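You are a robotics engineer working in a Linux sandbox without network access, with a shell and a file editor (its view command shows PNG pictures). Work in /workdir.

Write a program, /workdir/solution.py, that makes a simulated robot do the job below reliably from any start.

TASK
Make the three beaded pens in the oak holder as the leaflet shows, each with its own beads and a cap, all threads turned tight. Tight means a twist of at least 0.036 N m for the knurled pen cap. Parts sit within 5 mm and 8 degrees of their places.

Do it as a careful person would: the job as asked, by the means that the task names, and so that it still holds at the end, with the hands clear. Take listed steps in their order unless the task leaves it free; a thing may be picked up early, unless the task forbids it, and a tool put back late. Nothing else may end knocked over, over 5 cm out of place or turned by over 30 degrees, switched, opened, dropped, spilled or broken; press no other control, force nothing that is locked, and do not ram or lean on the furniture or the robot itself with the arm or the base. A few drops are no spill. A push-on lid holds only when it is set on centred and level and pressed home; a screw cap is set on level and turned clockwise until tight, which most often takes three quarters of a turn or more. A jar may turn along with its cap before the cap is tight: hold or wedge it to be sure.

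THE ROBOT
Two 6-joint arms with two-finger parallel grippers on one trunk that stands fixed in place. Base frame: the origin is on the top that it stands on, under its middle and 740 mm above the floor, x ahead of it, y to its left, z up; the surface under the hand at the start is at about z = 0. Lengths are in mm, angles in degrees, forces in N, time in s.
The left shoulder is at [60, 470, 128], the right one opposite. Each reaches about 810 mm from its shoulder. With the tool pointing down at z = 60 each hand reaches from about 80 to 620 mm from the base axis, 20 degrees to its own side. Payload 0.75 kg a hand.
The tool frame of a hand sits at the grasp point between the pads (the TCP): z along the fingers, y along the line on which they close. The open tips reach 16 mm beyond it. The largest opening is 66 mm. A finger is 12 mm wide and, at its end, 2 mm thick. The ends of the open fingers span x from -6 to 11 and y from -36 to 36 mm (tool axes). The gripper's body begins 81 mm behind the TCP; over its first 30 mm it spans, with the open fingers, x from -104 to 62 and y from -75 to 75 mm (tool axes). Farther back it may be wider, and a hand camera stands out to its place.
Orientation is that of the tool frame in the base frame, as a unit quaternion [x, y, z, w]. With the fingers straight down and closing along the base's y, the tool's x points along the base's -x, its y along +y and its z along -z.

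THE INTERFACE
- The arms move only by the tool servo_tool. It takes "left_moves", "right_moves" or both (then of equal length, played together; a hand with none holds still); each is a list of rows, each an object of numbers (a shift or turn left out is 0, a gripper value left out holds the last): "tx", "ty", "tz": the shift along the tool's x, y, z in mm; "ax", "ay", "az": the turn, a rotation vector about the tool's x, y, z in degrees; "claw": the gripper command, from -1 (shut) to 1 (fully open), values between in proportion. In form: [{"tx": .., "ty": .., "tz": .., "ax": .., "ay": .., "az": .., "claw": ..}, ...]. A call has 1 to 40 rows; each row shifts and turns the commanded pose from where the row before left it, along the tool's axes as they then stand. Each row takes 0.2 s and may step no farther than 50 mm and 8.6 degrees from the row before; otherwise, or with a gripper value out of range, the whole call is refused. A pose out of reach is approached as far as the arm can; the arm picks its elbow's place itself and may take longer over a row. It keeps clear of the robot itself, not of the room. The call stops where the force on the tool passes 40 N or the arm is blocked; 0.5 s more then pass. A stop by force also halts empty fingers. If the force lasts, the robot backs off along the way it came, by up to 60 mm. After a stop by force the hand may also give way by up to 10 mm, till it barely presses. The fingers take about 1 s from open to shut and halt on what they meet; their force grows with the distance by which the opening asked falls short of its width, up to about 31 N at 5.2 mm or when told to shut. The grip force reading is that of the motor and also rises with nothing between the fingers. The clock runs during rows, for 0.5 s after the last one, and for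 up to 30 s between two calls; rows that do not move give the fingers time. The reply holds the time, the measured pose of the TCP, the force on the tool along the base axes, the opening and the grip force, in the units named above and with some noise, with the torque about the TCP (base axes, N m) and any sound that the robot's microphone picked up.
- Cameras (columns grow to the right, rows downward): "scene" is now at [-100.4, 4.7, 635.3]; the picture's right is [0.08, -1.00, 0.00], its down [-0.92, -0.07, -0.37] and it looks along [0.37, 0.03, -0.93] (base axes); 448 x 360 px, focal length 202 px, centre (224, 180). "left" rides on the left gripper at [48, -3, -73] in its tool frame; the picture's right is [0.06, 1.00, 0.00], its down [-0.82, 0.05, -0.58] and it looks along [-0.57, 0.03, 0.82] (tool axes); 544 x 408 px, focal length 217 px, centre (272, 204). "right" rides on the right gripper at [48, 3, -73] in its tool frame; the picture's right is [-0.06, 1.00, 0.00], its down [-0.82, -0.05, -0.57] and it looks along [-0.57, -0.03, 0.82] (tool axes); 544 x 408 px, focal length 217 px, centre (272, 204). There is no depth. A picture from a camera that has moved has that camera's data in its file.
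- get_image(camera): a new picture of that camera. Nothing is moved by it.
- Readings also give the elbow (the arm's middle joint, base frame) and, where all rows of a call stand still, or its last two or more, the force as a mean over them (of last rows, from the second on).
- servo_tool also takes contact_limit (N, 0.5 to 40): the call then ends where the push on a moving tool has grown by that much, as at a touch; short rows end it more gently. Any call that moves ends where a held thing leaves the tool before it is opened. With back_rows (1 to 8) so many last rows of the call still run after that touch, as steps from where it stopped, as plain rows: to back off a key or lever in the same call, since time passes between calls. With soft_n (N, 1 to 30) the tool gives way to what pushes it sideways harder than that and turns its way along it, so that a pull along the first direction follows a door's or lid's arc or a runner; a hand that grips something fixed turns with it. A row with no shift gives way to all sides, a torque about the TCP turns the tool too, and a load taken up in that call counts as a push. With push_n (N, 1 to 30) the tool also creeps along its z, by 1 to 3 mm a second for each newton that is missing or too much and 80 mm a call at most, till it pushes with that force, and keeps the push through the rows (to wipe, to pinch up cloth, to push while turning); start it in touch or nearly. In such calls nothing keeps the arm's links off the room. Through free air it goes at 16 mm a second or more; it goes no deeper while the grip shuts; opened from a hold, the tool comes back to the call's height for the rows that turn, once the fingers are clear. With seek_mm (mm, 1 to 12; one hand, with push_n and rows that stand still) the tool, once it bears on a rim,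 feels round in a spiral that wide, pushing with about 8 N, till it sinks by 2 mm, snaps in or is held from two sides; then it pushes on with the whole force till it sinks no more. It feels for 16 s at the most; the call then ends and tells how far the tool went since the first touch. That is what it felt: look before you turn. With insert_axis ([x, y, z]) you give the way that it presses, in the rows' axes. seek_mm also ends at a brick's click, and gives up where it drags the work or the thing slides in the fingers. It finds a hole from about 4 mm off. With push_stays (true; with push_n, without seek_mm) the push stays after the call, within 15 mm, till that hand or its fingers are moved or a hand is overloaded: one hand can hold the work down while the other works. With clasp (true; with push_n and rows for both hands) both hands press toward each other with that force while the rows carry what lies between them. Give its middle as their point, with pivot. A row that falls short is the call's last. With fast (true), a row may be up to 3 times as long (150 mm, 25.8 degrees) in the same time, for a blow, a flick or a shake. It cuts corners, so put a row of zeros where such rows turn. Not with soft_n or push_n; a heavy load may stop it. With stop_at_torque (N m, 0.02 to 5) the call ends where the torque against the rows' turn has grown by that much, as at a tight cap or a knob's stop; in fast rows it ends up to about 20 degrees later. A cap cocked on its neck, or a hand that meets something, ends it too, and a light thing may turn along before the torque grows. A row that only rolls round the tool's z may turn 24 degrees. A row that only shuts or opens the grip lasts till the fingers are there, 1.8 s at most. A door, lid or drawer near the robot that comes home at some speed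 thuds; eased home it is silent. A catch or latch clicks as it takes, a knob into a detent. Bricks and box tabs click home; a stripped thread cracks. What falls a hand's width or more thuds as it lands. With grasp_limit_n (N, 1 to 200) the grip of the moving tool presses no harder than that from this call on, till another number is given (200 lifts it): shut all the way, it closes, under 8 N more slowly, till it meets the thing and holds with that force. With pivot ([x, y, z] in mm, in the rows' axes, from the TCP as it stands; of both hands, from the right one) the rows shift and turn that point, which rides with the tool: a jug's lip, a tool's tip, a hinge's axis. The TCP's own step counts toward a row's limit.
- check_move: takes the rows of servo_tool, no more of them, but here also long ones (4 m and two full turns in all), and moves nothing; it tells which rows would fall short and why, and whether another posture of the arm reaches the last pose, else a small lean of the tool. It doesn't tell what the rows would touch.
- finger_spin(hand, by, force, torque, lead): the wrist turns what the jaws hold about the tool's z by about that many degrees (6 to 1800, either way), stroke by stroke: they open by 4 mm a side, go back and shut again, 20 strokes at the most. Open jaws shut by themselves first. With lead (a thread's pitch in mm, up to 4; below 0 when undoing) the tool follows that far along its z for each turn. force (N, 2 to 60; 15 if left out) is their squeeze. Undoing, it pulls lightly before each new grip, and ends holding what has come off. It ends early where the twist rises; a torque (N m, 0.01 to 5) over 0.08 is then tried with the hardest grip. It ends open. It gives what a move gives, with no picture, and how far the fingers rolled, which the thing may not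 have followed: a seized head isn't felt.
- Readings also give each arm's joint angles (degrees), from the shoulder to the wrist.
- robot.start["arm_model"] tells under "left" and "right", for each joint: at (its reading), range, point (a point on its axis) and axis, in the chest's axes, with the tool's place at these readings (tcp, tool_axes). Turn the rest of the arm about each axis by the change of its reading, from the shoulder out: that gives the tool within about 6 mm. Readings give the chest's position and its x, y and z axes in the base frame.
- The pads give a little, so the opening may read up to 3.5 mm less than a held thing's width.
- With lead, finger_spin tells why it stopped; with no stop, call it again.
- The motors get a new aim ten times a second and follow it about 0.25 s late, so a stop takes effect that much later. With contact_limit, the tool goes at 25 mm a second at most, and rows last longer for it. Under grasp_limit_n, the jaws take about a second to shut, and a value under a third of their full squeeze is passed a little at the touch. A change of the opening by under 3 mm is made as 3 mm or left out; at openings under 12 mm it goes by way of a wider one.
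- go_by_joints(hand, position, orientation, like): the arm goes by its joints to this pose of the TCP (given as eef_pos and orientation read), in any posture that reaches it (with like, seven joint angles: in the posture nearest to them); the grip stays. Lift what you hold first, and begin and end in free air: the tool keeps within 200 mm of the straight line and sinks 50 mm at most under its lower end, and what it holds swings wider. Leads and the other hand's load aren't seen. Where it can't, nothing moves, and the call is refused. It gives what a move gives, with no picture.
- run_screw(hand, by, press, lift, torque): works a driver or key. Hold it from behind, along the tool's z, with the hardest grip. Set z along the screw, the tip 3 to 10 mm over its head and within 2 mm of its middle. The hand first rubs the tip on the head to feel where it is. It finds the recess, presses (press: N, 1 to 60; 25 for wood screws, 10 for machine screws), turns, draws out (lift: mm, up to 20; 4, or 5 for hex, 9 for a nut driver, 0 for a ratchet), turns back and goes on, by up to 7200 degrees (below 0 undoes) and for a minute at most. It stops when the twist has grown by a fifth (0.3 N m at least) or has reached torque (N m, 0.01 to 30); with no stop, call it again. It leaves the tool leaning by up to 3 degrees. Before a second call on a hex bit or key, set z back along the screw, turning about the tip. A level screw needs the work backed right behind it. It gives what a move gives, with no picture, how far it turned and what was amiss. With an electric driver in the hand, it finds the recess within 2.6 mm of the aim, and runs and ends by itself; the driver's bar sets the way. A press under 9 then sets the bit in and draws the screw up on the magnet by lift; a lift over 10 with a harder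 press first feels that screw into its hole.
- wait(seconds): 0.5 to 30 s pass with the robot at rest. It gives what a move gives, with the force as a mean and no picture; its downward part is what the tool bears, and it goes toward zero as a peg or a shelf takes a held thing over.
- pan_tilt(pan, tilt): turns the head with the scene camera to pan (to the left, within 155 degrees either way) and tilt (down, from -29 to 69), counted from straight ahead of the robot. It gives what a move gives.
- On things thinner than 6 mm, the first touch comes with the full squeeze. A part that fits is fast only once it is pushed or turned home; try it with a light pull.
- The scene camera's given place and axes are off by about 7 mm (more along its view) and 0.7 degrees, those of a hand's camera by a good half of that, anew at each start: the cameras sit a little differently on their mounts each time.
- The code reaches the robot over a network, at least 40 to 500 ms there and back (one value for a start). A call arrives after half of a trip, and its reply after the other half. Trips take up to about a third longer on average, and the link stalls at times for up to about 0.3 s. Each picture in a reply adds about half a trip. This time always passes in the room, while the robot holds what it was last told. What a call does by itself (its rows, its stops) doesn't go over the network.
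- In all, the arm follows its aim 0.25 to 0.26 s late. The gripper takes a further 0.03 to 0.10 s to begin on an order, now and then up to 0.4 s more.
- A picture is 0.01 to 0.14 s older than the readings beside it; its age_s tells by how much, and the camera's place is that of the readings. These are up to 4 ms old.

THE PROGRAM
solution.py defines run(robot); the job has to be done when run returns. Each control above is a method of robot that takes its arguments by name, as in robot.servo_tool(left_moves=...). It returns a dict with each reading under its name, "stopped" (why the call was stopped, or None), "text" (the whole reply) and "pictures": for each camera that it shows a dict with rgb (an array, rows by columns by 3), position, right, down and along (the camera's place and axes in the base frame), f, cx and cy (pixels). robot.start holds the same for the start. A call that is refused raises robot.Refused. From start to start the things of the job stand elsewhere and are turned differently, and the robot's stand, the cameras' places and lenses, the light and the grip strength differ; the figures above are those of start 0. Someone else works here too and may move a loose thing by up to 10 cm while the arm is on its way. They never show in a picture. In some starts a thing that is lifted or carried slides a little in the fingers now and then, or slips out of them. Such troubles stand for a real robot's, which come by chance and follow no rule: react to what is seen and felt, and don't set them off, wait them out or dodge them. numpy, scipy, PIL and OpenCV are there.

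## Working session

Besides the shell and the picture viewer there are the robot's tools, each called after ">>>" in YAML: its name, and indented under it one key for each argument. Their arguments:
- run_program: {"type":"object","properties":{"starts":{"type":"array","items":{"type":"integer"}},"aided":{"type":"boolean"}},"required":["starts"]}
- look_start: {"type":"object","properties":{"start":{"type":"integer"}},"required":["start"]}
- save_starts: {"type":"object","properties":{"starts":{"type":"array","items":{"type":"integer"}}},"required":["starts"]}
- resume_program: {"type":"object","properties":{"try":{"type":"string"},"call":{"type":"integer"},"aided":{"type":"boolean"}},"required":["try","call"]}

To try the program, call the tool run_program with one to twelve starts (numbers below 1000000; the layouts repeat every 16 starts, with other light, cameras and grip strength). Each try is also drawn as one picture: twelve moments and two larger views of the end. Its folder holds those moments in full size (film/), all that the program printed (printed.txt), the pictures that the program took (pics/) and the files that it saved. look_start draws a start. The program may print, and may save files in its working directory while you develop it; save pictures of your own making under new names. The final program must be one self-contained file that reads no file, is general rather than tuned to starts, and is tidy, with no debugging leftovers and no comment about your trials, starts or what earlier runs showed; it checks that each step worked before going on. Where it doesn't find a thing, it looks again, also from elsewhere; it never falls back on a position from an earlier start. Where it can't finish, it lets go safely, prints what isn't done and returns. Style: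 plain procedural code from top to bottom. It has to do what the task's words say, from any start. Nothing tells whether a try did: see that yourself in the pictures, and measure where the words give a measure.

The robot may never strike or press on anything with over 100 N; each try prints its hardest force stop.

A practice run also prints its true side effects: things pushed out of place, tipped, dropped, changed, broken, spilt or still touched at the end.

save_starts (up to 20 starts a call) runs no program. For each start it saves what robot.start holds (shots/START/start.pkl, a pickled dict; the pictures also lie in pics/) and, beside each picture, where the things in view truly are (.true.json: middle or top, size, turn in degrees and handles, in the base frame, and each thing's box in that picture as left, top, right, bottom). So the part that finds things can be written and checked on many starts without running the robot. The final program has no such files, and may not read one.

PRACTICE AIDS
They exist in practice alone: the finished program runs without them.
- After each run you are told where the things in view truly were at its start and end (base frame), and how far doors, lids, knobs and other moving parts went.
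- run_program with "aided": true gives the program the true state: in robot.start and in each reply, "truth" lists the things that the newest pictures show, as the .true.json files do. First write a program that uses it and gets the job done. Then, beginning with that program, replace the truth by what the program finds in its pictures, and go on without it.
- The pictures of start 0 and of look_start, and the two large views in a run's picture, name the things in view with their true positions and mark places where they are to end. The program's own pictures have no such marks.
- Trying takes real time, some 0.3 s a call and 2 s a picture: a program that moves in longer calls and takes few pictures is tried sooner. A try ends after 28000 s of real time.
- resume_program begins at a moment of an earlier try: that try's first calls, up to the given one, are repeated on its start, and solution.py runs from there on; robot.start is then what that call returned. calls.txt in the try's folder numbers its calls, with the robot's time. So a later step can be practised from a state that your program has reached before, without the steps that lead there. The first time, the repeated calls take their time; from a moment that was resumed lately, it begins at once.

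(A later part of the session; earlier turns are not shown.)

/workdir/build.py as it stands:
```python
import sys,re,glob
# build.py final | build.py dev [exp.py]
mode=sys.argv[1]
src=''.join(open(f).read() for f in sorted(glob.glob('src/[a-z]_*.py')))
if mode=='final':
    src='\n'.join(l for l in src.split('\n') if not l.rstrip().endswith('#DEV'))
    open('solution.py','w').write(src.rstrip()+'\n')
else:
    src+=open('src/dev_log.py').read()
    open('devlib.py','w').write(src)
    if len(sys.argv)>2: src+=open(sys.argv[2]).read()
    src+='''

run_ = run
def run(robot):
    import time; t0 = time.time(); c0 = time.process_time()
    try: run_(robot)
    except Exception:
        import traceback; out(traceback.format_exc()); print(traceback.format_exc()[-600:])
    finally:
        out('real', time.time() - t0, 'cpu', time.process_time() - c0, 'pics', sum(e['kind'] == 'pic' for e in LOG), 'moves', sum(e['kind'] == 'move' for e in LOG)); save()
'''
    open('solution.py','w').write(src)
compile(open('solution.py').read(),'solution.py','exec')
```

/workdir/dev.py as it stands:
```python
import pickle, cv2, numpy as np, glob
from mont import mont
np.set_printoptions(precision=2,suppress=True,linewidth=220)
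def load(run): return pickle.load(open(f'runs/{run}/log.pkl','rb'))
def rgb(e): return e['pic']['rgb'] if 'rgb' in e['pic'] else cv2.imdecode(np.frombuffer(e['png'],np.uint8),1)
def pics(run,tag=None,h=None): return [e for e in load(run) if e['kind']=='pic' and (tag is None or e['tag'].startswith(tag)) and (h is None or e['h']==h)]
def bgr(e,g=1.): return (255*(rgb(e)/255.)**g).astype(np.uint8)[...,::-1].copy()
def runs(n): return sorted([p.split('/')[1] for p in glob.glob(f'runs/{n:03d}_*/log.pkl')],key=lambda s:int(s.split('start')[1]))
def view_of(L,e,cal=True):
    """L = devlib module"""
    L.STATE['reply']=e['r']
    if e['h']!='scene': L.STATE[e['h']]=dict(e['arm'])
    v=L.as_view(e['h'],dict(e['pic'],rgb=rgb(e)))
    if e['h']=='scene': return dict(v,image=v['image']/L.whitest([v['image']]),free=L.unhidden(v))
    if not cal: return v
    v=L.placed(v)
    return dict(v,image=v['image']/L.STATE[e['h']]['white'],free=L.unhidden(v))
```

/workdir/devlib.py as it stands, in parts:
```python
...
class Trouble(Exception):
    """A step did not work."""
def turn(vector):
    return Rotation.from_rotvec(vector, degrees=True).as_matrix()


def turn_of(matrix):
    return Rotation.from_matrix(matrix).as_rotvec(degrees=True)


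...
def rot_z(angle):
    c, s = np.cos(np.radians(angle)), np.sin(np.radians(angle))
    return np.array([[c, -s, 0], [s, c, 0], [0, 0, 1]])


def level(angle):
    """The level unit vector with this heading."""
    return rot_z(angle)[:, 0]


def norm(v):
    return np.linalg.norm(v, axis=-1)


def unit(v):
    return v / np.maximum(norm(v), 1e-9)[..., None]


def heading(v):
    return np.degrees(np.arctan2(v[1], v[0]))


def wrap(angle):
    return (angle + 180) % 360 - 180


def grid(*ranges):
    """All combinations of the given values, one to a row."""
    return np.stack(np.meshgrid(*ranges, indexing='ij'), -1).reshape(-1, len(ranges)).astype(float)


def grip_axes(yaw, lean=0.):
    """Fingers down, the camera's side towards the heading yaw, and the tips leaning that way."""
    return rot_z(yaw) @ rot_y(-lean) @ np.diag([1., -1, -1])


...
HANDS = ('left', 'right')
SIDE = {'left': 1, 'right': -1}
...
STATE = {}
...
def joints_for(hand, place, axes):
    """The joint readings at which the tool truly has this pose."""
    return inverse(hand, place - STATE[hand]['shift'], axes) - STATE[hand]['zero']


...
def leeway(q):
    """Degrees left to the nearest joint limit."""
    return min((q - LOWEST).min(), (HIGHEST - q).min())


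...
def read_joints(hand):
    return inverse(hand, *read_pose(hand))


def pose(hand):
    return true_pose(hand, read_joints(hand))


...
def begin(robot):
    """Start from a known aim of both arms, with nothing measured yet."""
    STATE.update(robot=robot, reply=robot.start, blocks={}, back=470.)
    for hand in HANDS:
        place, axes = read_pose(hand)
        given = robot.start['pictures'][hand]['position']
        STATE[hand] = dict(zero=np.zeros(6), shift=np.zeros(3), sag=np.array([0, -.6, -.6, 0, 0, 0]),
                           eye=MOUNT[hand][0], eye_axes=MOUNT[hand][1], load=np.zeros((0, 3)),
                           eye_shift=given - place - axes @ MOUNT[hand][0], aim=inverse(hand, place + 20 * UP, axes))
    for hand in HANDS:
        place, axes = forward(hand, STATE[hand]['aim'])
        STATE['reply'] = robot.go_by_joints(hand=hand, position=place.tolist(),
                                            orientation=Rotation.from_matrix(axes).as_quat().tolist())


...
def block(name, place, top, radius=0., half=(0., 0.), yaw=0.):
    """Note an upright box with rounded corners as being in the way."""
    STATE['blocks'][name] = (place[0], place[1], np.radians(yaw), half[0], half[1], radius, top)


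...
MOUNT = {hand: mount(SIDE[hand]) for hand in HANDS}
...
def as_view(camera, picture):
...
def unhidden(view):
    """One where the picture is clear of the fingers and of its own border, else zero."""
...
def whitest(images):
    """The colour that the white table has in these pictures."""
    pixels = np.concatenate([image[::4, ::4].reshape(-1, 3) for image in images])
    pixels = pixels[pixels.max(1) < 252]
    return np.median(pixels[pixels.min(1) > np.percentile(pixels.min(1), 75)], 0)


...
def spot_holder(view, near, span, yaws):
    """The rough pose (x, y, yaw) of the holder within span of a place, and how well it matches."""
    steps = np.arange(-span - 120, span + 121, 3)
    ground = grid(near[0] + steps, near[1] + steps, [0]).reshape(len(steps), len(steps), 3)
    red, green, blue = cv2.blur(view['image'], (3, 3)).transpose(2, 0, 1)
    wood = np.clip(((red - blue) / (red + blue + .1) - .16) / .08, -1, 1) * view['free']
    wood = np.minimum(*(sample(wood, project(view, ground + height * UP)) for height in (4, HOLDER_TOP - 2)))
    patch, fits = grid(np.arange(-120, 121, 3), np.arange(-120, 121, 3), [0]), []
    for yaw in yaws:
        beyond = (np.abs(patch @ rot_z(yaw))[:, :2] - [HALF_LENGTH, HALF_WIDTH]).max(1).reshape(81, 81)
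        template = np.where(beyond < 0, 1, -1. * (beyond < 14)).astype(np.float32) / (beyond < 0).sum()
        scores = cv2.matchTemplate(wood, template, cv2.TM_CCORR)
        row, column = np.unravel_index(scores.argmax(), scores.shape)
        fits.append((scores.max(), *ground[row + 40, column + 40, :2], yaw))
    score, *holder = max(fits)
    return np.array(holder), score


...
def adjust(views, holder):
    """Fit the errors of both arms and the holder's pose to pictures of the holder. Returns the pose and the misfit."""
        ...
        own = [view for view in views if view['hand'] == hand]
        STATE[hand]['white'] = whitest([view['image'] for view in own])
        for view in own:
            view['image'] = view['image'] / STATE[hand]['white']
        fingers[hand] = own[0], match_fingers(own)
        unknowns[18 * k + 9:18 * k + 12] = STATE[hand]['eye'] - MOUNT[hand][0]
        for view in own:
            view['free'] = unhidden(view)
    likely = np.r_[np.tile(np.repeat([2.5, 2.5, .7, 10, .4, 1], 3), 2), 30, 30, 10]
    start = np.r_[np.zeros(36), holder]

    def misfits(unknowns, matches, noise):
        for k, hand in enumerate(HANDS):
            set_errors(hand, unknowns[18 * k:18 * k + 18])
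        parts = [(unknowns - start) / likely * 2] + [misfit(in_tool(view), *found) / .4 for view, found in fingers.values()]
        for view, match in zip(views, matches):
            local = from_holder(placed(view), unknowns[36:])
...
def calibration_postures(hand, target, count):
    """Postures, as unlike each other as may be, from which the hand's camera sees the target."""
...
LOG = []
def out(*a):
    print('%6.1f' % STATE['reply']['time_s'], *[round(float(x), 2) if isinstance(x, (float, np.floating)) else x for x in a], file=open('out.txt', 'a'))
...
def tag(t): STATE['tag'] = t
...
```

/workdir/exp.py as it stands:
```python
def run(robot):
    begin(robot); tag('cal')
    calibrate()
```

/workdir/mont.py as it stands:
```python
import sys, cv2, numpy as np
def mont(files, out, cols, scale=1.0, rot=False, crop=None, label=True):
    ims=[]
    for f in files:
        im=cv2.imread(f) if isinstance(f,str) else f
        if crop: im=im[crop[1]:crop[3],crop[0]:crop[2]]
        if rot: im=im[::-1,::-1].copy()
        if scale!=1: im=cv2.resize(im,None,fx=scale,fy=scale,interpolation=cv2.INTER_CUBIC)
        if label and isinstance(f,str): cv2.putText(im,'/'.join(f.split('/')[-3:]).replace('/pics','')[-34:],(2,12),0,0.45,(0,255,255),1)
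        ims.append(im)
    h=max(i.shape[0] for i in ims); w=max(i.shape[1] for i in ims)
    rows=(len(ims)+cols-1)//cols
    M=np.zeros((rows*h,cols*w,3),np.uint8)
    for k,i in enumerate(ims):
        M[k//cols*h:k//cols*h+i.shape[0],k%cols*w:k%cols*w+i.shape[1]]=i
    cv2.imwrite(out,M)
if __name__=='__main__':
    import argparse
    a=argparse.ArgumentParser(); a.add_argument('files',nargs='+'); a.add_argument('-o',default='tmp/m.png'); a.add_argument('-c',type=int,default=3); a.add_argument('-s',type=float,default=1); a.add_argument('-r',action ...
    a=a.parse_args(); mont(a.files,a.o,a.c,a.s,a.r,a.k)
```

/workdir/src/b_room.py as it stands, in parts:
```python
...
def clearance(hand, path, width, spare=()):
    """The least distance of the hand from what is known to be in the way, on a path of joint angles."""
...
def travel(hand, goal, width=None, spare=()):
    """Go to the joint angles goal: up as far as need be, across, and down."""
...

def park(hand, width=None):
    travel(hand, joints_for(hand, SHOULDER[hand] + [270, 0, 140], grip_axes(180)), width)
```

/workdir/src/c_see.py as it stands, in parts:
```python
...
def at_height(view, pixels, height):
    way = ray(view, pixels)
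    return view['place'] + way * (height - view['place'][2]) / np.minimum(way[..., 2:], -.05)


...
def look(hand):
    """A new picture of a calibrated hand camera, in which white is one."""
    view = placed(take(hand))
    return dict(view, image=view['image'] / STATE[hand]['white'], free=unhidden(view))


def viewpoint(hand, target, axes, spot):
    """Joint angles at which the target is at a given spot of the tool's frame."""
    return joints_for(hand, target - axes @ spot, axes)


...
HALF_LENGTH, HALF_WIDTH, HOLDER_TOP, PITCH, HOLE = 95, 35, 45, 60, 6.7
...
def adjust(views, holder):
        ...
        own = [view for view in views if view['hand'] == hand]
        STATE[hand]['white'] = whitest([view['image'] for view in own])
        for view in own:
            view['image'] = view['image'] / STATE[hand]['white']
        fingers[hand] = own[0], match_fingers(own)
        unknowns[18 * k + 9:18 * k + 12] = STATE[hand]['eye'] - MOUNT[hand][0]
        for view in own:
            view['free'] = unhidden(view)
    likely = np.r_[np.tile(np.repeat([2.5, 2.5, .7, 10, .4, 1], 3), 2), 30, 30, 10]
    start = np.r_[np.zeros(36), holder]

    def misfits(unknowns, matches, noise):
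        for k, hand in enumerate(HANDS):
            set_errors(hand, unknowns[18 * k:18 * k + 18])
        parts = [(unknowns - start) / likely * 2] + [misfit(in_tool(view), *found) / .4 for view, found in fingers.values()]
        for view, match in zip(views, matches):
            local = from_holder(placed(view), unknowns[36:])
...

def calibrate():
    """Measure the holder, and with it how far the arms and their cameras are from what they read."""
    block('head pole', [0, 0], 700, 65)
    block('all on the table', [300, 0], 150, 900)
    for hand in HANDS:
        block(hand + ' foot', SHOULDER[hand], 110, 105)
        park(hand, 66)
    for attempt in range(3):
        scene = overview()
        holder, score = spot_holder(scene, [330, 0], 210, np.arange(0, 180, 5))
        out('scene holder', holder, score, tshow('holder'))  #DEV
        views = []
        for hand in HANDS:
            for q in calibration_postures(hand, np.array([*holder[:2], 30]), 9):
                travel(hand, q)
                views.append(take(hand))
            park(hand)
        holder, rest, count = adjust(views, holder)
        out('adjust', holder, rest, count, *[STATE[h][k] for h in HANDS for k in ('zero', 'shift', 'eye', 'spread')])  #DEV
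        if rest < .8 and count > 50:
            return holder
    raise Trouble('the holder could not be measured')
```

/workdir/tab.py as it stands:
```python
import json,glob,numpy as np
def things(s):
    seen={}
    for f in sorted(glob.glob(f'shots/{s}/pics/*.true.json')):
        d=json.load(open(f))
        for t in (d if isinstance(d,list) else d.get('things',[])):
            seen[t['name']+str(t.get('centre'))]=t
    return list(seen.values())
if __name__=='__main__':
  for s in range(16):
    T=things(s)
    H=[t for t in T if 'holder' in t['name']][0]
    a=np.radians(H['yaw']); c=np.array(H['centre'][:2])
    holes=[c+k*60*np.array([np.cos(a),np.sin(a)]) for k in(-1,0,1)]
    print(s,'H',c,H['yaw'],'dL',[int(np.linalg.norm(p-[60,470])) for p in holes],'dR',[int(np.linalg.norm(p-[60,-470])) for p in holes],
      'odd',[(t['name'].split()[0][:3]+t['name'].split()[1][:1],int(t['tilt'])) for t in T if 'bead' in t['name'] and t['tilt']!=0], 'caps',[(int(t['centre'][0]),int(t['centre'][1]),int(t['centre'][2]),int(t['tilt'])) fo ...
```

```bash
cd /workdir; tail -n 12 runs/019_*/out.txt
```

```text
==> runs/019_start1/out.txt <==
  File "solution.py", line 634, in run
    calibrate()
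    ~~~~~~~~~^^
  File "solution.py", line 584, in calibrate
    holder, score = spot_holder(scene, [330, 0], 210, np.arange(0, 180, 5))
                    ~~~~~~~~~~~^^^^^^^^^^^^^^^^^^^^^^^^^^^^^^^^^^^^^^^^^^^^
  File "solution.py", line 461, in spot_holder
    scores = cv2.matchTemplate(wood, template, cv2.TM_CCORR)
cv2.error: OpenCV(4.12.0) /io/opencv/modules/imgproc/src/templmatch.cpp:1168: error: (-215:Assertion failed) (depth == CV_8U || depth == CV_32F) && type == _templ.type() && _img.dims() <= 2 in function 'matchTemplate'


  11.7 real 4.37 cpu 0.04 pics 1 moves 2

==> runs/019_start14/out.txt <==
  File "solution.py", line 634, in run
    calibrate()
    ~~~~~~~~~^^
  File "solution.py", line 584, in calibrate
    holder, score = spot_holder(scene, [330, 0], 210, np.arange(0, 180, 5))
                    ~~~~~~~~~~~^^^^^^^^^^^^^^^^^^^^^^^^^^^^^^^^^^^^^^^^^^^^
  File "solution.py", line 461, in spot_holder
    scores = cv2.matchTemplate(wood, template, cv2.TM_CCORR)
cv2.error: OpenCV(4.12.0) /io/opencv/modules/imgproc/src/templmatch.cpp:1168: error: (-215:Assertion failed) (depth == CV_8U || depth == CV_32F) && type == _templ.type() && _img.dims() <= 2 in function 'matchTemplate'


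  10.8 real 3.68 cpu 0.04 pics 1 moves 2

==> runs/019_start4/out.txt <==
  File "solution.py", line 634, in run
    calibrate()
    ~~~~~~~~~^^
  File "solution.py", line 584, in calibrate
    holder, score = spot_holder(scene, [330, 0], 210, np.arange(0, 180, 5))
                    ~~~~~~~~~~~^^^^^^^^^^^^^^^^^^^^^^^^^^^^^^^^^^^^^^^^^^^^
  File "solution.py", line 461, in spot_holder
    scores = cv2.matchTemplate(wood, template, cv2.TM_CCORR)
cv2.error: OpenCV(4.12.0) /io/opencv/modules/imgproc/src/templmatch.cpp:1168: error: (-215:Assertion failed) (depth == CV_8U || depth == CV_32F) && type == _templ.type() && _img.dims() <= 2 in function 'matchTemplate'


  11.4 real 4.18 cpu 0.04 pics 1 moves 2

==> runs/019_start9/out.txt <==
  File "solution.py", line 634, in run
    calibrate()
    ~~~~~~~~~^^
  File "solution.py", line 584, in calibrate
    holder, score = spot_holder(scene, [330, 0], 210, np.arange(0, 180, 5))
                    ~~~~~~~~~~~^^^^^^^^^^^^^^^^^^^^^^^^^^^^^^^^^^^^^^^^^^^^
  File "solution.py", line 461, in spot_holder
    scores = cv2.matchTemplate(wood, template, cv2.TM_CCORR)
cv2.error: OpenCV(4.12.0) /io/opencv/modules/imgproc/src/templmatch.cpp:1168: error: (-215:Assertion failed) (depth == CV_8U || depth == CV_32F) && type == _templ.type() && _img.dims() <= 2 in function 'matchTemplate'


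   9.6 real 3.43 cpu 0.04 pics 1 moves 2
```

```bash
cd /workdir; python - <<'E'
import re
s=open('src/c_see.py').read()
s=s.replace("template = np.where(beyond < 0, 1, -1. * (beyond < 14)).astype(np.float32) / (beyond < 0).sum()","template = (np.where(beyond < 0, 1, -1. * (beyond < 14)) / (beyond < 0).sum()).astype(np.float32)")
open('src/c_see.py','w').write(s)
E
python build.py dev exp.py; cat > t1.py <<'E'
import devlib as L, time
from dev import *
from tab import things
for s in range(16):
    st=pickle.load(open(f'shots/{s}/start.pkl','rb')); v=L.as_view('scene',st['pictures']['scene']); v=dict(v,image=v['image']/L.whitest([v['image']]),free=L.unhidden(v))
    h,sc=L.spot_holder(v,[330,0],210,np.arange(0,180,5)); t=[t for t in things(s) if 'holder' in t['name']][0]
    print(s,h-[*t['centre'][:2],t['yaw']%180],round(sc,2),end=' | ')
print()
for s,H in {0:(284,-17,5),14:(261,51,135),11:(300,75,122)}.items():
    st=pickle.load(open(f'shots/{s}/start.pkl','rb'))
    class R: start=st; go_by_joints=lambda self,**k: st
    L.begin(R()); views=[]
    for h in L.HANDS:
        for e in pics(f'005_start{s}','cal',h)[::3]:
            L.STATE['reply']=e['r']; views.append(L.as_view(h,e['pic']))
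    t=time.time(); print(s,L.adjust(views,np.array(H)+[5.,-5,3]),time.time()-t)
    for h in L.HANDS: print('   ',*[L.STATE[h][k] for k in ('zero','shift','eye','spread','white')],L.turn_of(L.STATE[h]['eye_axes']@L.MOUNT[h][1].T))
L.block('all on the table',[300,0],150,900); L.block('p',[0,0],700,65)
for H in ([403,31,30.],[283,-85,30.],[258,94,30.]):
    for h in L.HANDS: t=time.time(); Q=np.array(L.calibration_postures(h,np.array(H),9)); print(Q.min(0),Q.max(0),time.time()-t)
E
python t1.py
```

```text
0 [7. 2. 0.] 1.43 | 1 [2. 9. 0.] 1.45 | 2 [   2.   -5. -178.] 1.45 | 3 [0. 9. 1.] 1.36 | 4 [-11.   6.   0.] 1.34 | 5 [3. 8. 1.] 1.29 | 6 [-13.   1.  -1.] 1.3 | 7 [-8.  2.  0.] 1.3 | 8 [ 8. -5. -1.] 1.37 | 9 [ 2. -8. -1.] 1.35 | 10 [9. 5. 4.] 1.34 | 11 [0. 3. 3.] 1.06 | 12 [ 6. 10.  3.] 1.2 | 13 [ 7. 15.  1.] 1.17 | 14 [9. 6. 0.] 1.32 | 15 [-1.  5.  0.] 1.34 | 
0 (array([283.51, -16.13, 184.84]), np.float64(0.44759322247543115), 117.625) 2.007944107055664
    [ 0.52 -0.15  0.14 -1.31 -0.31  1.32] [-0.    0.2  -0.57] [ 48.3   -3.28 -71.1 ] [-0.88  0.02 -0.26] [218. 213. 211.] [ 0.08 -0.58  0.03]
    [-0.4  -0.1   0.52  1.12 -0.46 -0.87] [ 0.   -0.2  -0.35] [ 46.48   4.2  -71.09] [-1.23  0.11 -0.17] [223. 203. 185.] [-0.12  0.06  0.32]
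14 (array([266.58,  47.6 , 314.55]), np.float64(0.46012349460317375), 120.5) 2.142341136932373
    [-0.87  0.1   0.25  2.81 -2.15  1.87] [ 0.01 -1.14 -1.34] [ 46.74  -6.74 -80.27] [-1.04  0.04 -0.3 ] [215. 208. 201.] [ 0.17 -0.04 -0.11]
    [ 0.77  0.33 -0.22 -3.56 -0.54  1.53] [-0.01  1.13  0.09] [ 36.91   1.51 -58.67] [-1.1   0.04 -0.29] [225. 213. 202.] [-0.08 -0.14  0.26]
11 (array([307.11,  77.07, 302.5 ]), np.float64(0.6034613258170601), 122.5) 2.000969171524048
    [ 0.88  0.61 -0.28 -3.63 -1.35 -0.39] [-0.01 -1.07 -0.19] [ 48.54  -2.19 -76.69] [-0.97 -0.03 -0.34] [197. 205. 220.] [-0.14  0.05 -0.21]
    [-0.42 -0.14 -0.65  1.24 -0.89  0.85] [0.01 1.09 0.21] [ 52.86   3.77 -79.51] [-1.    0.   -0.51] [178. 193. 211.] [-0.19  0.01 -0.23]
[  27.62   -2.46   41.05  -30.95   46.29 -155.47] [ 73.58  37.87 104.88  38.71 100.94 129.46] 0.016656160354614258
[  34.62    8.36   31.92  -35.25   49.56 -152.13] [ 76.73  45.73  92.62  34.08  99.23 136.48] 0.013630867004394531
[ 46.48   4.23  32.56  -6.71  46.28 -75.47] [ 72.1   38.45  96.65  37.43  97.91 157.66] 0.01519775390625
[  30.38  -17.96   47.77  -36.63   55.99 -156.45] [ 87.62  36.15 120.4   34.26 112.96 154.39] 0.025969505310058594
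[  29.83  -29.33   47.45  -32.21   45.67 -152.1 ] [ 91.01  30.   129.83  39.29 115.67 158.17] 0.026470422744750977
[  50.69    5.13   34.6   -14.58   46.18 -160.47] [ 77.18  38.32  96.89  32.29  96.44 161.07] 0.01546621322631836
```

```bash
cd /workdir; cat > t1.py <<'E'
import devlib as L, time, sys
from dev import *
src=open('devlib.py').read()
for name,rep in (('xy5','[2.5] * 6 + [5, 5, .7] + [10] * 3 + [.4] * 3 + [1] * 3'),('xyz5','[2.5] * 6 + [5, 5, 5] + [10] * 3 + [.4] * 3 + [1] * 3')):
  exec(src.replace('np.repeat([2.5, 2.5, .7, 10, .4, 1], 3)',rep),L.__dict__); print(name)
  for s,H in {0:(284,-17,5),14:(261,51,135),11:(300,75,122)}.items():
    st=pickle.load(open(f'shots/{s}/start.pkl','rb'))
    class R: start=st; go_by_joints=lambda self,**k: st
    for o in (0,1):
      L.begin(R()); views=[]
      for h in L.HANDS:
        for e in pics(f'005_start{s}','cal',h)[o::3]:
            L.STATE['reply']=e['r']; views.append(L.as_view(h,e['pic']))
      t=time.time(); r=L.adjust(views,np.array(H)+[5.,-5,3]); print(s,r[0]-H,round(r[1],2),*[L.STATE[h][k] for h in L.HANDS for k in ('zero','shift')])
  print([L.STATE[h]['eye_shift'] for h in L.HANDS], st['chest position'])
E
python t1.py
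```

```text
xy5
0 [ -0.6    0.97 179.87] 0.44 [ 0.51 -0.15  0.14 -1.31 -0.32  1.34] [-0.17  0.31 -0.58] [-0.35 -0.1   0.52  1.12 -0.46 -0.85] [ 0.24 -0.29 -0.37]
0 [  0.01   1.3  179.84] 0.39 [ 0.46  0.03  0.1  -1.39 -0.31  1.21] [-0.2   0.1   0.54] [-0.45 -0.12  0.36  1.15 -0.34 -0.91] [ 0.22 -0.11 -1.2 ]
14 [  5.76  -3.5  179.5 ] 0.46 [-0.85  0.09  0.26  2.8  -2.15  1.85] [ 0.31 -1.28 -1.33] [ 0.71  0.33 -0.21 -3.56 -0.54  1.52] [-0.35  1.27  0.12]
14 [  4.02  -4.06 179.6 ] 0.5 [-0.66  0.22  0.38  2.97 -2.42  2.12] [0.37 0.37 0.33] [ 1.03  0.18 -0.33 -3.78 -0.4   1.74] [-0.32 -0.39 -1.99]
11 [  7.31   2.25 180.53] 0.6 [ 0.81  0.59 -0.28 -3.63 -1.33 -0.43] [-0.28 -1.29 -0.19] [-0.42 -0.12 -0.65  1.24 -0.87  0.82] [0.28 1.35 0.29]
11 [  3.38   3.25 179.72] 0.46 [ 1.25  0.47 -0.04 -3.66 -1.2  -1.07] [-0.17 -0.77 -0.33] [-0.03 -0.04 -0.53  1.11 -1.3   1.68] [ 0.25  0.71 -0.47]
[array([-0.02, -0.26, -1.31]), array([ 0.05, -0.75,  0.2 ])] [-0.0, -0.1, 128.1]
xyz5
0 [ -0.52   0.99 179.87] 0.44 [ 0.51 -0.3   0.05 -1.32 -0.21  1.36] [-0.17  0.38 -2.51] [-0.36 -0.19  0.51  1.13 -0.44 -0.85] [ 0.24 -0.36 -1.26]
0 [ -0.04   1.36 179.86] 0.38 [ 0.47  0.17  0.12 -1.39 -0.37  1.22] [-0.19  0.22  1.95] [-0.44 -0.23  0.34  1.15 -0.31 -0.9 ] [ 0.22 -0.23 -2.3 ]
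14 [  5.86  -3.57 179.5 ] 0.46 [-0.87 -0.02  0.17  2.81 -2.04  1.86] [ 0.31 -1.3  -2.75] [ 0.7   0.38 -0.21 -3.56 -0.55  1.53] [-0.35  1.29  0.63]
14 [  3.97  -4.05 179.59] 0.51 [-0.64  0.3   0.44  2.96 -2.52  2.13] [0.37 0.49 1.37] [ 1.04  0.07 -0.34 -3.79 -0.39  1.75] [-0.32 -0.52 -3.02]
11 [  7.31   2.19 180.53] 0.6 [ 0.81  0.56 -0.29 -3.64 -1.31 -0.42] [-0.28 -1.34 -0.54] [-0.42 -0.06 -0.62  1.24 -0.9   0.85] [0.28 1.4  1.25]
11 [  3.44   3.33 179.72] 0.47 [ 1.24  0.4  -0.08 -3.66 -1.14 -1.09] [-0.17 -0.8  -1.17] [-0.03 -0.15 -0.55  1.11 -1.25  1.65] [ 0.25  0.73 -1.72]
[array([-0.02, -0.26, -1.31]), array([ 0.05, -0.75,  0.2 ])] [-0.0, -0.1, 128.1]
```

```bash
cd /workdir; python - <<'E'
s=open('src/c_see.py').read()
s=s.replace("likely = np.r_[np.tile(np.repeat([2.5, 2.5, .7, 10, .4, 1], 3), 2), 30, 30, 10]","likely = np.r_[np.tile([2.5] * 6 + [2, 2, .7] + [10] * 3 + [.4] * 3 + [1] * 3, 2), 30, 30, 10]")
s=s.replace('''def calibrate():''','''def note_holder(holder):
    STATE['holder'] = holder
    block('holder', holder, HOLDER_TOP, 2, (HALF_LENGTH, HALF_WIDTH), holder[2])


def note_clutter(scene):
    """Keep clear of any large coloured thing on the table but the holder."""
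    image = scene['image']
    ground = at_height(scene, grid(np.arange(image.shape[0]), np.arange(image.shape[1]))[:, ::-1], 15).reshape(image.shape)
    coloured = (np.ptp(image, axis=2) > .3 * image.max(2) + .03) & (np.abs(ground[..., :2] - [270, 0]) < [230, 700]).all(2)
    labels, count = ndimage.label(ndimage.binary_opening(ndimage.binary_closing(coloured), iterations=3))
    for label in range(1, count + 1):
        place, size, yaw = cv2.minAreaRect(ground[labels == label][:, :2].astype(np.float32))
        if min(size) > 50 and norm(place - STATE['holder'][:2]) > 90:
            block('clutter %d' % label, place, 80, 20, np.divide(size, 2) - 20, yaw)


def calibrate():''')
s=s.replace('''            return holder
    raise Trouble('the holder could not''','''            del STATE['blocks']['all on the table']
            note_holder(holder)
            note_clutter(scene)
            return
    raise Trouble('the holder could not''')
open('src/c_see.py','w').write(s)
s=open('src/b_room.py').read()
s=s.replace('''def park(''','''def choose(hand, target, spot, options, width, spare=(), least=1):
    """Of (drawback, axes) options, the best axes with which the target can be at a spot of the tool's frame."""
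    best, chosen, now = -np.inf, None, read_joints(hand)
    for drawback, axes in options:
        q = joints_for(hand, target - axes @ spot, axes)
        if leeway(q) > 1:
            room = clearance(hand, [q], width, spare)
            score = min(room, 16) + min(leeway(q), 15) / 3 - drawback - np.abs(q - now).max() / 100
            if room > least and score > best:
                best, chosen = score, axes
    if chosen is None:
        raise Trouble('the %s hand has no way to %s' % (hand, np.round(target)))
    return chosen


def park(''')
open('src/b_room.py','w').write(s)
E
cat > src/d_parts.py <<'E'
# ---------------------------------------------------------------- beads and caps

LEAN = 29  # of a hand whose camera is straight above what it holds
HELD = np.array([3., 0, 10])  # where the middle of a bead or cap is held, in the tool's frame
YAWS = np.arange(0, 360, 10)


def look_down(hand, place):
    """A picture of the table around a place, from high above."""
    target = np.array([place[0], place[1], 0])
    options = [(8 * abs(level(yaw)[1]) + abs(lean - 12) / 3, grip_axes(yaw, lean)) for yaw in YAWS for lean in (-5, 12, 30, 42)]
    spot = np.array([8, 0, 200])
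    travel(hand, viewpoint(hand, target, choose(hand, target, spot, options, 66, least=10), spot), 66)
    return look(hand)


def sight_line(hand, distance):
    """The spot of the tool's frame at a distance from the camera, beyond or before where a part is held."""
    eye = STATE[hand]['eye']
    return eye + unit(HELD - eye) * distance


def look_from(hand, target, options, beyond):
    """A picture of a target that lies some way beyond the open fingers."""
    spot = HELD + unit(HELD - STATE[hand]['eye']) * beyond
    travel(hand, viewpoint(hand, target, choose(hand, target, spot, options, 66, least=4), spot), 66)
    return look(hand)


E
cat > exp.py <<'E'
def mine(p):
    t = STATE['H']; h = STATE['holder']
    return np.r_[h[:2], 0] + rot_z(wrap(h[2] - t['yaw'])) @ (np.array(p) - [*t['centre'][:2], 0])
def run(robot):
    begin(robot); tag('cal')
    calibrate()
    STATE['H'] = [t for e in LOG if e['kind'] == 'pic' for t in e['truth'] if 'holder' in t['name']][-1]
    out(STATE['H']['centre'], STATE['H']['yaw'], {k: np.round(v).tolist() for k, v in STATE['blocks'].items() if 'clut' in k})
    pens = {t['name']: t for e in LOG if e['kind'] == 'pic' for t in e['truth'] if t['name'].endswith('pen blank')}
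    for n, t in pens.items(): block(n, mine(t['centre']), 151, 6); block(n + 'b', mine(t['centre']), 46, 5, (30, 15), t['yaw'])
    for hand in HANDS:
        seen = {}
        tag('survey')
        for x, y in [(130, 150), (260, 150), (390, 150), (510, 150), (510, 370), (390, 370), (260, 370), (150, 330)]:
            try: look_down(hand, (x, y * SIDE[hand]))
            except Trouble as e: out(e); continue
            for t in STATE['truth']:
                if ('cap' in t['name']) if hand == 'left' else (t['name'].endswith('bead') and 'brown' not in t['name']):
                    seen[t['name'] + (str(t['centre']) if hand == 'left' else '')] = t
        out(hand, len(seen))
        for t in seen.values():
            p = mine(t['centre']); STATE['back'] = max(470, p[0] + 15)
            try:
                tag('top ' + t['name']); look_from(hand, p, [(0, grip_axes(y, LEAN)) for y in YAWS], 45)
                yaw = heading(pose(hand)[1][:, 0])
                tag('near ' + t['name']); look_from(hand, p, [(0, grip_axes(yaw, LEAN))], 14)
                if t['tilt'] not in (0, 180) or any(k in t['name'] for k in ('black', 'white', 'cap')):
                    for a in (-60, 60, 180) if 'cap' in t['name'] else (-50, 40):
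                        tag('side ' + t['name']); look_from(hand, p, [(abs(wrap(y - yaw - 180 - a)) / 3 + abs(l + 15) / 2, grip_axes(y, l)) for y in YAWS for l in (-15, -5)], 25)
            except Trouble as e: out(t['name'], e)
        park(hand)
E
python build.py dev exp.py; cat > mock.py <<'E'
"""kinematic stand-in for catching slips of the pen: calibration is skipped"""
import pickle, numpy as np, importlib, sys
from scipy.spatial.transform import Rotation as Ro
from tab import things
class Robot:
    def __init__(s,L,n):
        s.L=L; s.start=pickle.load(open(f'shots/{n}/start.pkl','rb')); s.r=dict(s.start); s.T=things(n); s.P={}
        for h in L.HANDS: s.P[h]=[np.array(s.r[h+'_eef_pos']),Ro.from_quat(s.r[h+'_orientation']).as_matrix()]
    def rep(s):
        for h in s.L.HANDS: s.r[h+'_eef_pos']=s.P[h][0].copy(); s.r[h+'_orientation']=Ro.from_matrix(s.P[h][1]).as_quat()
        return dict(s.r,text='')
    def go_by_joints(s,hand,position,orientation): s.P[hand]=[np.array(position),Ro.from_quat(orientation).as_matrix()]; return s.rep()
    def pan_tilt(s,**k): return s.rep()
    def servo_tool(s,**k):
        for h in s.L.HANDS:
            for w in k.get(h+'_moves',[]):
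                t=np.array([w['tx'],w['ty'],w['tz']]); a=np.array([w['ax'],w['ay'],w['az']]); assert np.linalg.norm(t)<=50 and (np.linalg.norm(a)<=8.6 or np.abs(np.r_[t,a[:2]]).max()<1e-5),w
                s.P[h]=[s.P[h][0]+s.P[h][1]@t,s.P[h][1]@s.L.turn(a)]; s.r['time_s']+=.2
                if 'claw' in w: s.r[h+'_opening']=33*(w['claw']+1)
        return s.rep()
    def get_image(s,camera):
        p=dict(s.start['pictures'][camera])
        if camera!='scene':
            P,R=s.P[camera]; m=s.L.MOUNT[camera]; A=R@m[1]; p.update(position=P+R@m[0],right=A[:,0],down=A[:,1],along=A[:,2])
        return dict(pictures={camera:p},truth=s.T)
def go(n):
    import solution as L; importlib.reload(L); r=Robot(L,n); H=[t for t in r.T if 'holder' in t['name']][0]
    def adjust(views,holder):
        for h in L.HANDS: L.STATE[h].update(white=np.float32([200,200,200]),spread=np.zeros(3))
        return np.array([*H['centre'][:2],H['yaw']]),.4,100
    L.adjust=adjust; L.save=lambda:0; L.out=lambda *a:print(*a) if 'adjust' not in a and 'scene holder' not in a else 0
    L.run(r); print('time',r.r['time_s']); return L
if __name__=='__main__':
    for n in sys.argv[1:]: go(int(n))
E
python mock.py 1 4 9 12 2>&1 | cut -c1-250
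```

```text
   text: 
   text: 
Traceback (most recent call last):
  File "/workdir/solution.py", line 732, in run
    try: run_(robot)
         ~~~~^^^^^^^
  File "/workdir/solution.py", line 701, in run
    calibrate()
    ~~~~~~~~~^^
  File "/workdir/solution.py", line 617, in calibrate
    out('scene holder', holder, score, tshow('holder'))  #DEV
    ~~~^^^^^^^^^^^^^^^^^^^^^^^^^^^^^^^^^^^^^^^^^^^^^^^^
  File "/workdir/mock.py", line 31, in <lambda>
    L.adjust=adjust; L.save=lambda:0; L.out=lambda *a:print(*a) if 'adjust' not in a and 'scene holder' not in a else 0
                                                                   ^^^^^^^^^^^^^^^^^
ValueError: The truth value of an array with more than one element is ambiguous. Use a.any() or a.all()

workdir/solution.py", line 701, in run
    calibrate()
    ~~~~~~~~~^^
  File "/workdir/solution.py", line 617, in calibrate
    out('scene holder', holder, score, tshow('holder'))  #DEV
    ~~~^^^^^^^^^^^^^^^^^^^^^^^^^^^^^^^^^^^^^^^^^^^^^^^^
  File "/workdir/mock.py", line 31, in <lambda>
    L.adjust=adjust; L.save=lambda:0; L.out=lambda *a:print(*a) if 'adjust' not in a and 'scene holder' not in a else 0
                                                                   ^^^^^^^^^^^^^^^^^
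ValueError: The truth value of an array with more than one element is ambiguous. Use a.any() or a.all()

real 0.05437493324279785 cpu 0.05289487999999998 pics 1 moves 2
time 7.0000000000000036
   text: 
   text: 
Traceback (most recent call last):
  File "/workdir/solution.py", line 732, in run
    try: run_(robot)
         ~~~~^^^^^^^
  File "/workdir/solution.py", line 701, in run
    calibrate()
    ~~~~~~~~~^^
  File "/workdir/solution.py", line 617, in calibrate
    out('scene holder', holder, score, tshow('holder'))  #DEV
    ~~~^^^^^^^^^^^^^^^^^^^^^^^^^^^^^^^^^^^^^^^^^^^^^^^^
  File "/workdir/mock.py", line 31, in <lambda>
    L.adjust=adjust; L.save=lambda:0; L.out=lambda *a:print(*a) if 'adjust' not in a and 'scene holder' not in a else 0
                                                                   ^^^^^^^^^^^^^^^^^
ValueError: The truth value of an array with more than one element is ambiguous. Use a.any() or a.all()

workdir/solution.py", line 701, in run
    calibrate()
    ~~~~~~~~~^^
  File "/workdir/solution.py", line 617, in calibrate
    out('scene holder', holder, score, tshow('holder'))  #DEV
    ~~~^^^^^^^^^^^^^^^^^^^^^^^^^^^^^^^^^^^^^^^^^^^^^^^^
  File "/workdir/mock.py", line 31, in <lambda>
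    L.adjust=adjust; L.save=lambda:0; L.out=lambda *a:print(*a) if 'adjust' not in a and 'scene holder' not in a else 0
                                                                   ^^^^^^^^^^^^^^^^^
ValueError: The truth value of an array with more than one element is ambiguous. Use a.any() or a.all()

real 0.05085873603820801 cpu 0.050663460999999965 pics 1 moves 2
time 6.800000000000003
   text: 
   text: 
Traceback (most recent call last):
  File "/workdir/solution.py", line 732, in run
    try: run_(robot)
         ~~~~^^^^^^^
  File "/workdir/solution.py", line 701, in run
    calibrate()
    ~~~~~~~~~^^
  File "/workdir/solution.py", line 617, in calibrate
    out('scene holder', holder, score, tshow('holder'))  #DEV
    ~~~^^^^^^^^^^^^^^^^^^^^^^^^^^^^^^^^^^^^^^^^^^^^^^^^
  File "/workdir/mock.py", line 31, in <lambda>
    L.adjust=adjust; L.save=lambda:0; L.out=lambda *a:print(*a) if 'adjust' not in a and 'scene holder' not in a else 0
                                                                   ^^^^^^^^^^^^^^^^^
ValueError: The truth value of an array with more than one element is ambiguous. Use a.any() or a.all()

workdir/solution.py", line 701, in run
    calibrate()
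    ~~~~~~~~~^^
  File "/workdir/solution.py", line 617, in calibrate
    out('scene holder', holder, score, tshow('holder'))  #DEV
    ~~~^^^^^^^^^^^^^^^^^^^^^^^^^^^^^^^^^^^^^^^^^^^^^^^^
  File "/workdir/mock.py", line 31, in <lambda>
    L.adjust=adjust; L.save=lambda:0; L.out=lambda *a:print(*a) if 'adjust' not in a and 'scene holder' not in a else 0
                                                                   ^^^^^^^^^^^^^^^^^
ValueError: The truth value of an array with more than one element is ambiguous. Use a.any() or a.all()

real 0.05314970016479492 cpu 0.050505800000000045 pics 1 moves 2
time 5.000000000000002
   text: 
   text: 
Traceback (most recent call last):
  File "/workdir/solution.py", line 732, in run
    try: run_(robot)
         ~~~~^^^^^^^
  File "/workdir/solution.py", line 701, in run
    calibrate()
    ~~~~~~~~~^^
  File "/workdir/solution.py", line 617, in calibrate
    out('scene holder', holder, score, tshow('holder'))  #DEV
    ~~~^^^^^^^^^^^^^^^^^^^^^^^^^^^^^^^^^^^^^^^^^^^^^^^^
  File "/workdir/mock.py", line 31, in <lambda>
    L.adjust=adjust; L.save=lambda:0; L.out=lambda *a:print(*a) if 'adjust' not in a and 'scene holder' not in a else 0
                                                                   ^^^^^^^^^^^^^^^^^
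ValueError: The truth value of an array with more than one element is ambiguous. Use a.any() or a.all()

workdir/solution.py", line 701, in run
    calibrate()
    ~~~~~~~~~^^
  File "/workdir/solution.py", line 617, in calibrate
    out('scene holder', holder, score, tshow('holder'))  #DEV
    ~~~^^^^^^^^^^^^^^^^^^^^^^^^^^^^^^^^^^^^^^^^^^^^^^^^
  File "/workdir/mock.py", line 31, in <lambda>
    L.adjust=adjust; L.save=lambda:0; L.out=lambda *a:print(*a) if 'adjust' not in a and 'scene holder' not in a else 0
                                                                   ^^^^^^^^^^^^^^^^^
ValueError: The truth value of an array with more than one element is ambiguous. Use a.any() or a.all()

real 0.049947500228881836 cpu 0.04994928100000007 pics 1 moves 2
time 7.0000000000000036
```

```bash
cd /workdir; sed -i "s/print(\*a) if 'adjust' not in a and 'scene holder' not in a else 0/print(*a) if not str(a[0]).startswith(('adjust','scene holder','   text','Trace')) else 0/; s/dict(s.r,text='')/dict(s.r,text='time_s')/" mock.py; python mock.py 1 2>&1 | cut -c1-250 | tail -n 20
```

```text
[346.0, 15.0, 23.0] 55.0 {'clutter 3': [246.0, 587.0, 0.0, 71.0, 87.0, 20.0, 80.0]}
left 2
right 9
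real 1.5165178775787354 cpu 1.619701004 pics 67 moves 72
time 217.79999999999617
```

```bash
cd /workdir; python mock.py 4 5 6 7 8 12 13 2>&1 | cut -c1-200 | grep -v '^time\|^real' | tail -n 30
```

```text
[380.0, 21.0, 23.0] 155.0 {'clutter 2': [285.0, 575.0, 0.0, 70.0, 83.0, 20.0, 80.0]}
left 1
right 6
yellow cube bead the right hand has no way to [ 456. -174.   16.]
black round bead the right hand has no way to [ 505. -141.    8.]
[333.0, -11.0, 23.0] -41.0 {'clutter 2': [308.0, 544.0, 0.0, 75.0, 85.0, 20.0, 80.0]}
left 2
right 7
yellow cube bead the right hand has no way to [ 483. -247.    8.]
blue cube bead the right hand has no way to [ 469. -306.   16.]
[370.0, -7.0, 23.0] 61.0 {'clutter 2': [295.0, 524.0, 2.0, 79.0, 71.0, 20.0, 80.0]}
left 2
right 5
[314.0, -65.0, 23.0] -160.0 {'clutter 2': [300.0, 519.0, 2.0, 78.0, 71.0, 20.0, 80.0]}
left 3
right 6
yellow cube bead the right hand has no way to [ 495. -361.    8.]
black round bead the right hand has no way to [ 469. -266.   16.]
[283.0, 47.0, 23.0] -174.0 {'clutter 1': [296.0, 605.0, 0.0, 59.0, 82.0, 20.0, 80.0]}
left 1
right 9
white cube bead the right hand has no way to [ 390. -254.   16.]
[327.0, 53.0, 23.0] -23.0 {'clutter 2': [304.0, 610.0, 0.0, 55.0, 83.0, 20.0, 80.0]}
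left 2
right 9
black round bead the right hand has no way to [ 530. -171.    8.]
[383.0, 60.0, 23.0] -36.0 {'clutter 2': [298.0, 592.0, 0.0, 69.0, 84.0, 20.0, 80.0]}
left 1
right 5
```

>>> run_program:
  starts: [8,12]
  aided: true

```text
start 8: the program ran to its end; ended at 450 s after 173 calls; force stops 0; side effects: none; picture: runs/020_start8/film.png
truly, at the start (base frame, mm): oak pen holder middle [283.0, 47.0, 23.0], turned -174.0 degrees; pink pen blank middle [408.0, 272.0, 82.0], turned -93.0 degrees; purple round bead middle [374.0, -353.0, 9.0], turned -143.0 degrees; white cube bead middle [390.0, -254.0, 16.0], turned -7.0 degrees; orange faceted bead middle [146.0, -187.0, 8.0], turned 165.0 degrees; teal pen blank middle [415.0, 392.0, 82.0], turned -93.0 degrees; yellow cube bead middle [306.0, -176.0, 16.0], turned 166.0 degrees; red faceted bead middle [169.0, -176.0, 9.0], turned 89.0 degrees; black round bead middle [458.0, -147.0, 16.0], turned -2.0 degrees; purple pen blank middle [412.0, 332.0, 82.0], turned -93.0 degrees; green faceted bead middle [164.0, -266.0, 8.0], turned -116.0 degrees; pink round bead middle [416.0, -110.0, 16.0], turned -131.0 degrees; blue cube bead middle [322.0, -312.0, 8.0], turned -90.0 degrees; knurled pen cap middle [263.0, 260.0, 16.0], turned 10.0 degrees; brown round bead middle [345.0, -152.0, 16.0], turned -90.0 degrees; brown round bead middle [275.0, -207.0, 16.0], turned -90.0 degrees
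truly, at the end (base frame, mm): oak pen holder middle [283.0, 47.0, 23.0], turned -174.0 degrees; pink pen blank middle [408.0, 272.0, 82.0], turned -93.0 degrees; purple round bead middle [374.0, -353.0, 9.0], turned -143.0 degrees; white cube bead middle [390.0, -253.0, 16.0], turned -7.0 degrees; orange faceted bead middle [146.0, -187.0, 8.0], turned 165.0 degrees; teal pen blank middle [415.0, 392.0, 82.0], turned -93.0 degrees; yellow cube bead middle [306.0, -175.0, 16.0], turned 166.0 degrees; red faceted bead middle [169.0, -176.0, 9.0], turned 89.0 degrees; black round bead middle [458.0, -146.0, 16.0], turned -2.0 degrees; purple pen blank middle [412.0, 332.0, 82.0], turned -93.0 degrees; green faceted bead middle [164.0, -266.0, 8.0], turned -116.0 degrees; pink round bead middle [416.0, -109.0, 16.0], turned -131.0 degrees; blue cube bead middle [322.0, -312.0, 8.0], turned -90.0 degrees; knurled pen cap middle [192.0, 461.0, 8.0], turned 14.0 degrees; knurled pen cap middle [141.0, 352.0, 8.0], turned 98.0 degrees; knurled pen cap middle [263.0, 260.0, 16.0], turned 10.0 degrees

start 12: the program ran to its end; ended at 307 s after 144 calls; force stops 0; side effects: none; picture: runs/020_start12/film.png
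truly, at the start (base frame, mm): oak pen holder middle [327.0, 53.0, 23.0], turned -23.0 degrees; pink pen blank middle [386.0, 276.0, 82.0], turned -88.0 degrees; purple round bead middle [308.0, -86.0, 16.0], turned 43.0 degrees; white cube bead middle [494.0, -224.0, 8.0], turned 92.0 degrees; orange faceted bead middle [141.0, -302.0, 8.0], turned 165.0 degrees; teal pen blank middle [381.0, 396.0, 82.0], turned -88.0 degrees; yellow cube bead middle [382.0, -217.0, 16.0], turned -170.0 degrees; red faceted bead middle [214.0, -325.0, 8.0], turned -93.0 degrees; black round bead middle [530.0, -171.0, 8.0], turned -55.0 degrees; purple pen blank middle [384.0, 336.0, 82.0], turned -88.0 degrees; green faceted bead middle [167.0, -100.0, 8.0], turned 48.0 degrees; pink round bead middle [325.0, -185.0, 16.0], turned -85.0 degrees; blue cube bead middle [218.0, -89.0, 16.0], turned -56.0 degrees; knurled pen cap middle [217.0, 356.0, 16.0], turned -130.0 degrees; knurled pen cap middle [221.0, 409.0, 16.0], turned -56.0 degrees; brown round bead middle [345.0, -152.0, 16.0], turned -90.0 degrees
truly, at the end (base frame, mm): oak pen holder middle [327.0, 53.0, 23.0], turned -23.0 degrees; pink pen blank middle [387.0, 272.0, 82.0], turned -88.0 degrees; white cube bead middle [494.0, -224.0, 8.0], turned 92.0 degrees; orange faceted bead middle [141.0, -302.0, 8.0], turned 165.0 degrees; teal pen blank middle [384.0, 390.0, 82.0], turned -91.0 degrees; yellow cube bead middle [382.0, -217.0, 16.0], turned -170.0 degrees; red faceted bead middle [214.0, -325.0, 8.0], turned -93.0 degrees; purple pen blank middle [385.0, 332.0, 82.0], turned -89.0 degrees; green faceted bead middle [167.0, -100.0, 8.0], turned 48.0 degrees; pink round bead middle [325.0, -185.0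, 16.0], turned -85.0 degrees; blue cube bead middle [218.0, -89.0, 16.0], turned -56.0 degrees; knurled pen cap middle [240.0, 485.0, 8.0], turned -152.0 degrees; knurled pen cap middle [218.0, 354.0, 16.0], turned -132.0 degrees; knurled pen cap middle [224.0, 406.0, 16.0], turned -57.0 degrees; yellow tie-dyed t-shirt middle [305.0, 621.0, 34.0], its own corners (two of the hem, then the upper outer ends) [[385.0, 629.0, 2.0], [314.0, 618.0, 1.0], [257.0, 719.0, 1.0], [360.0, 545.0, 1.0]], the middle of its top edge [218.0, 645.0, 8.0], 20% lying open; pen blank board middle [325.0, 330.0, 23.0], turned -88.0 degrees
```

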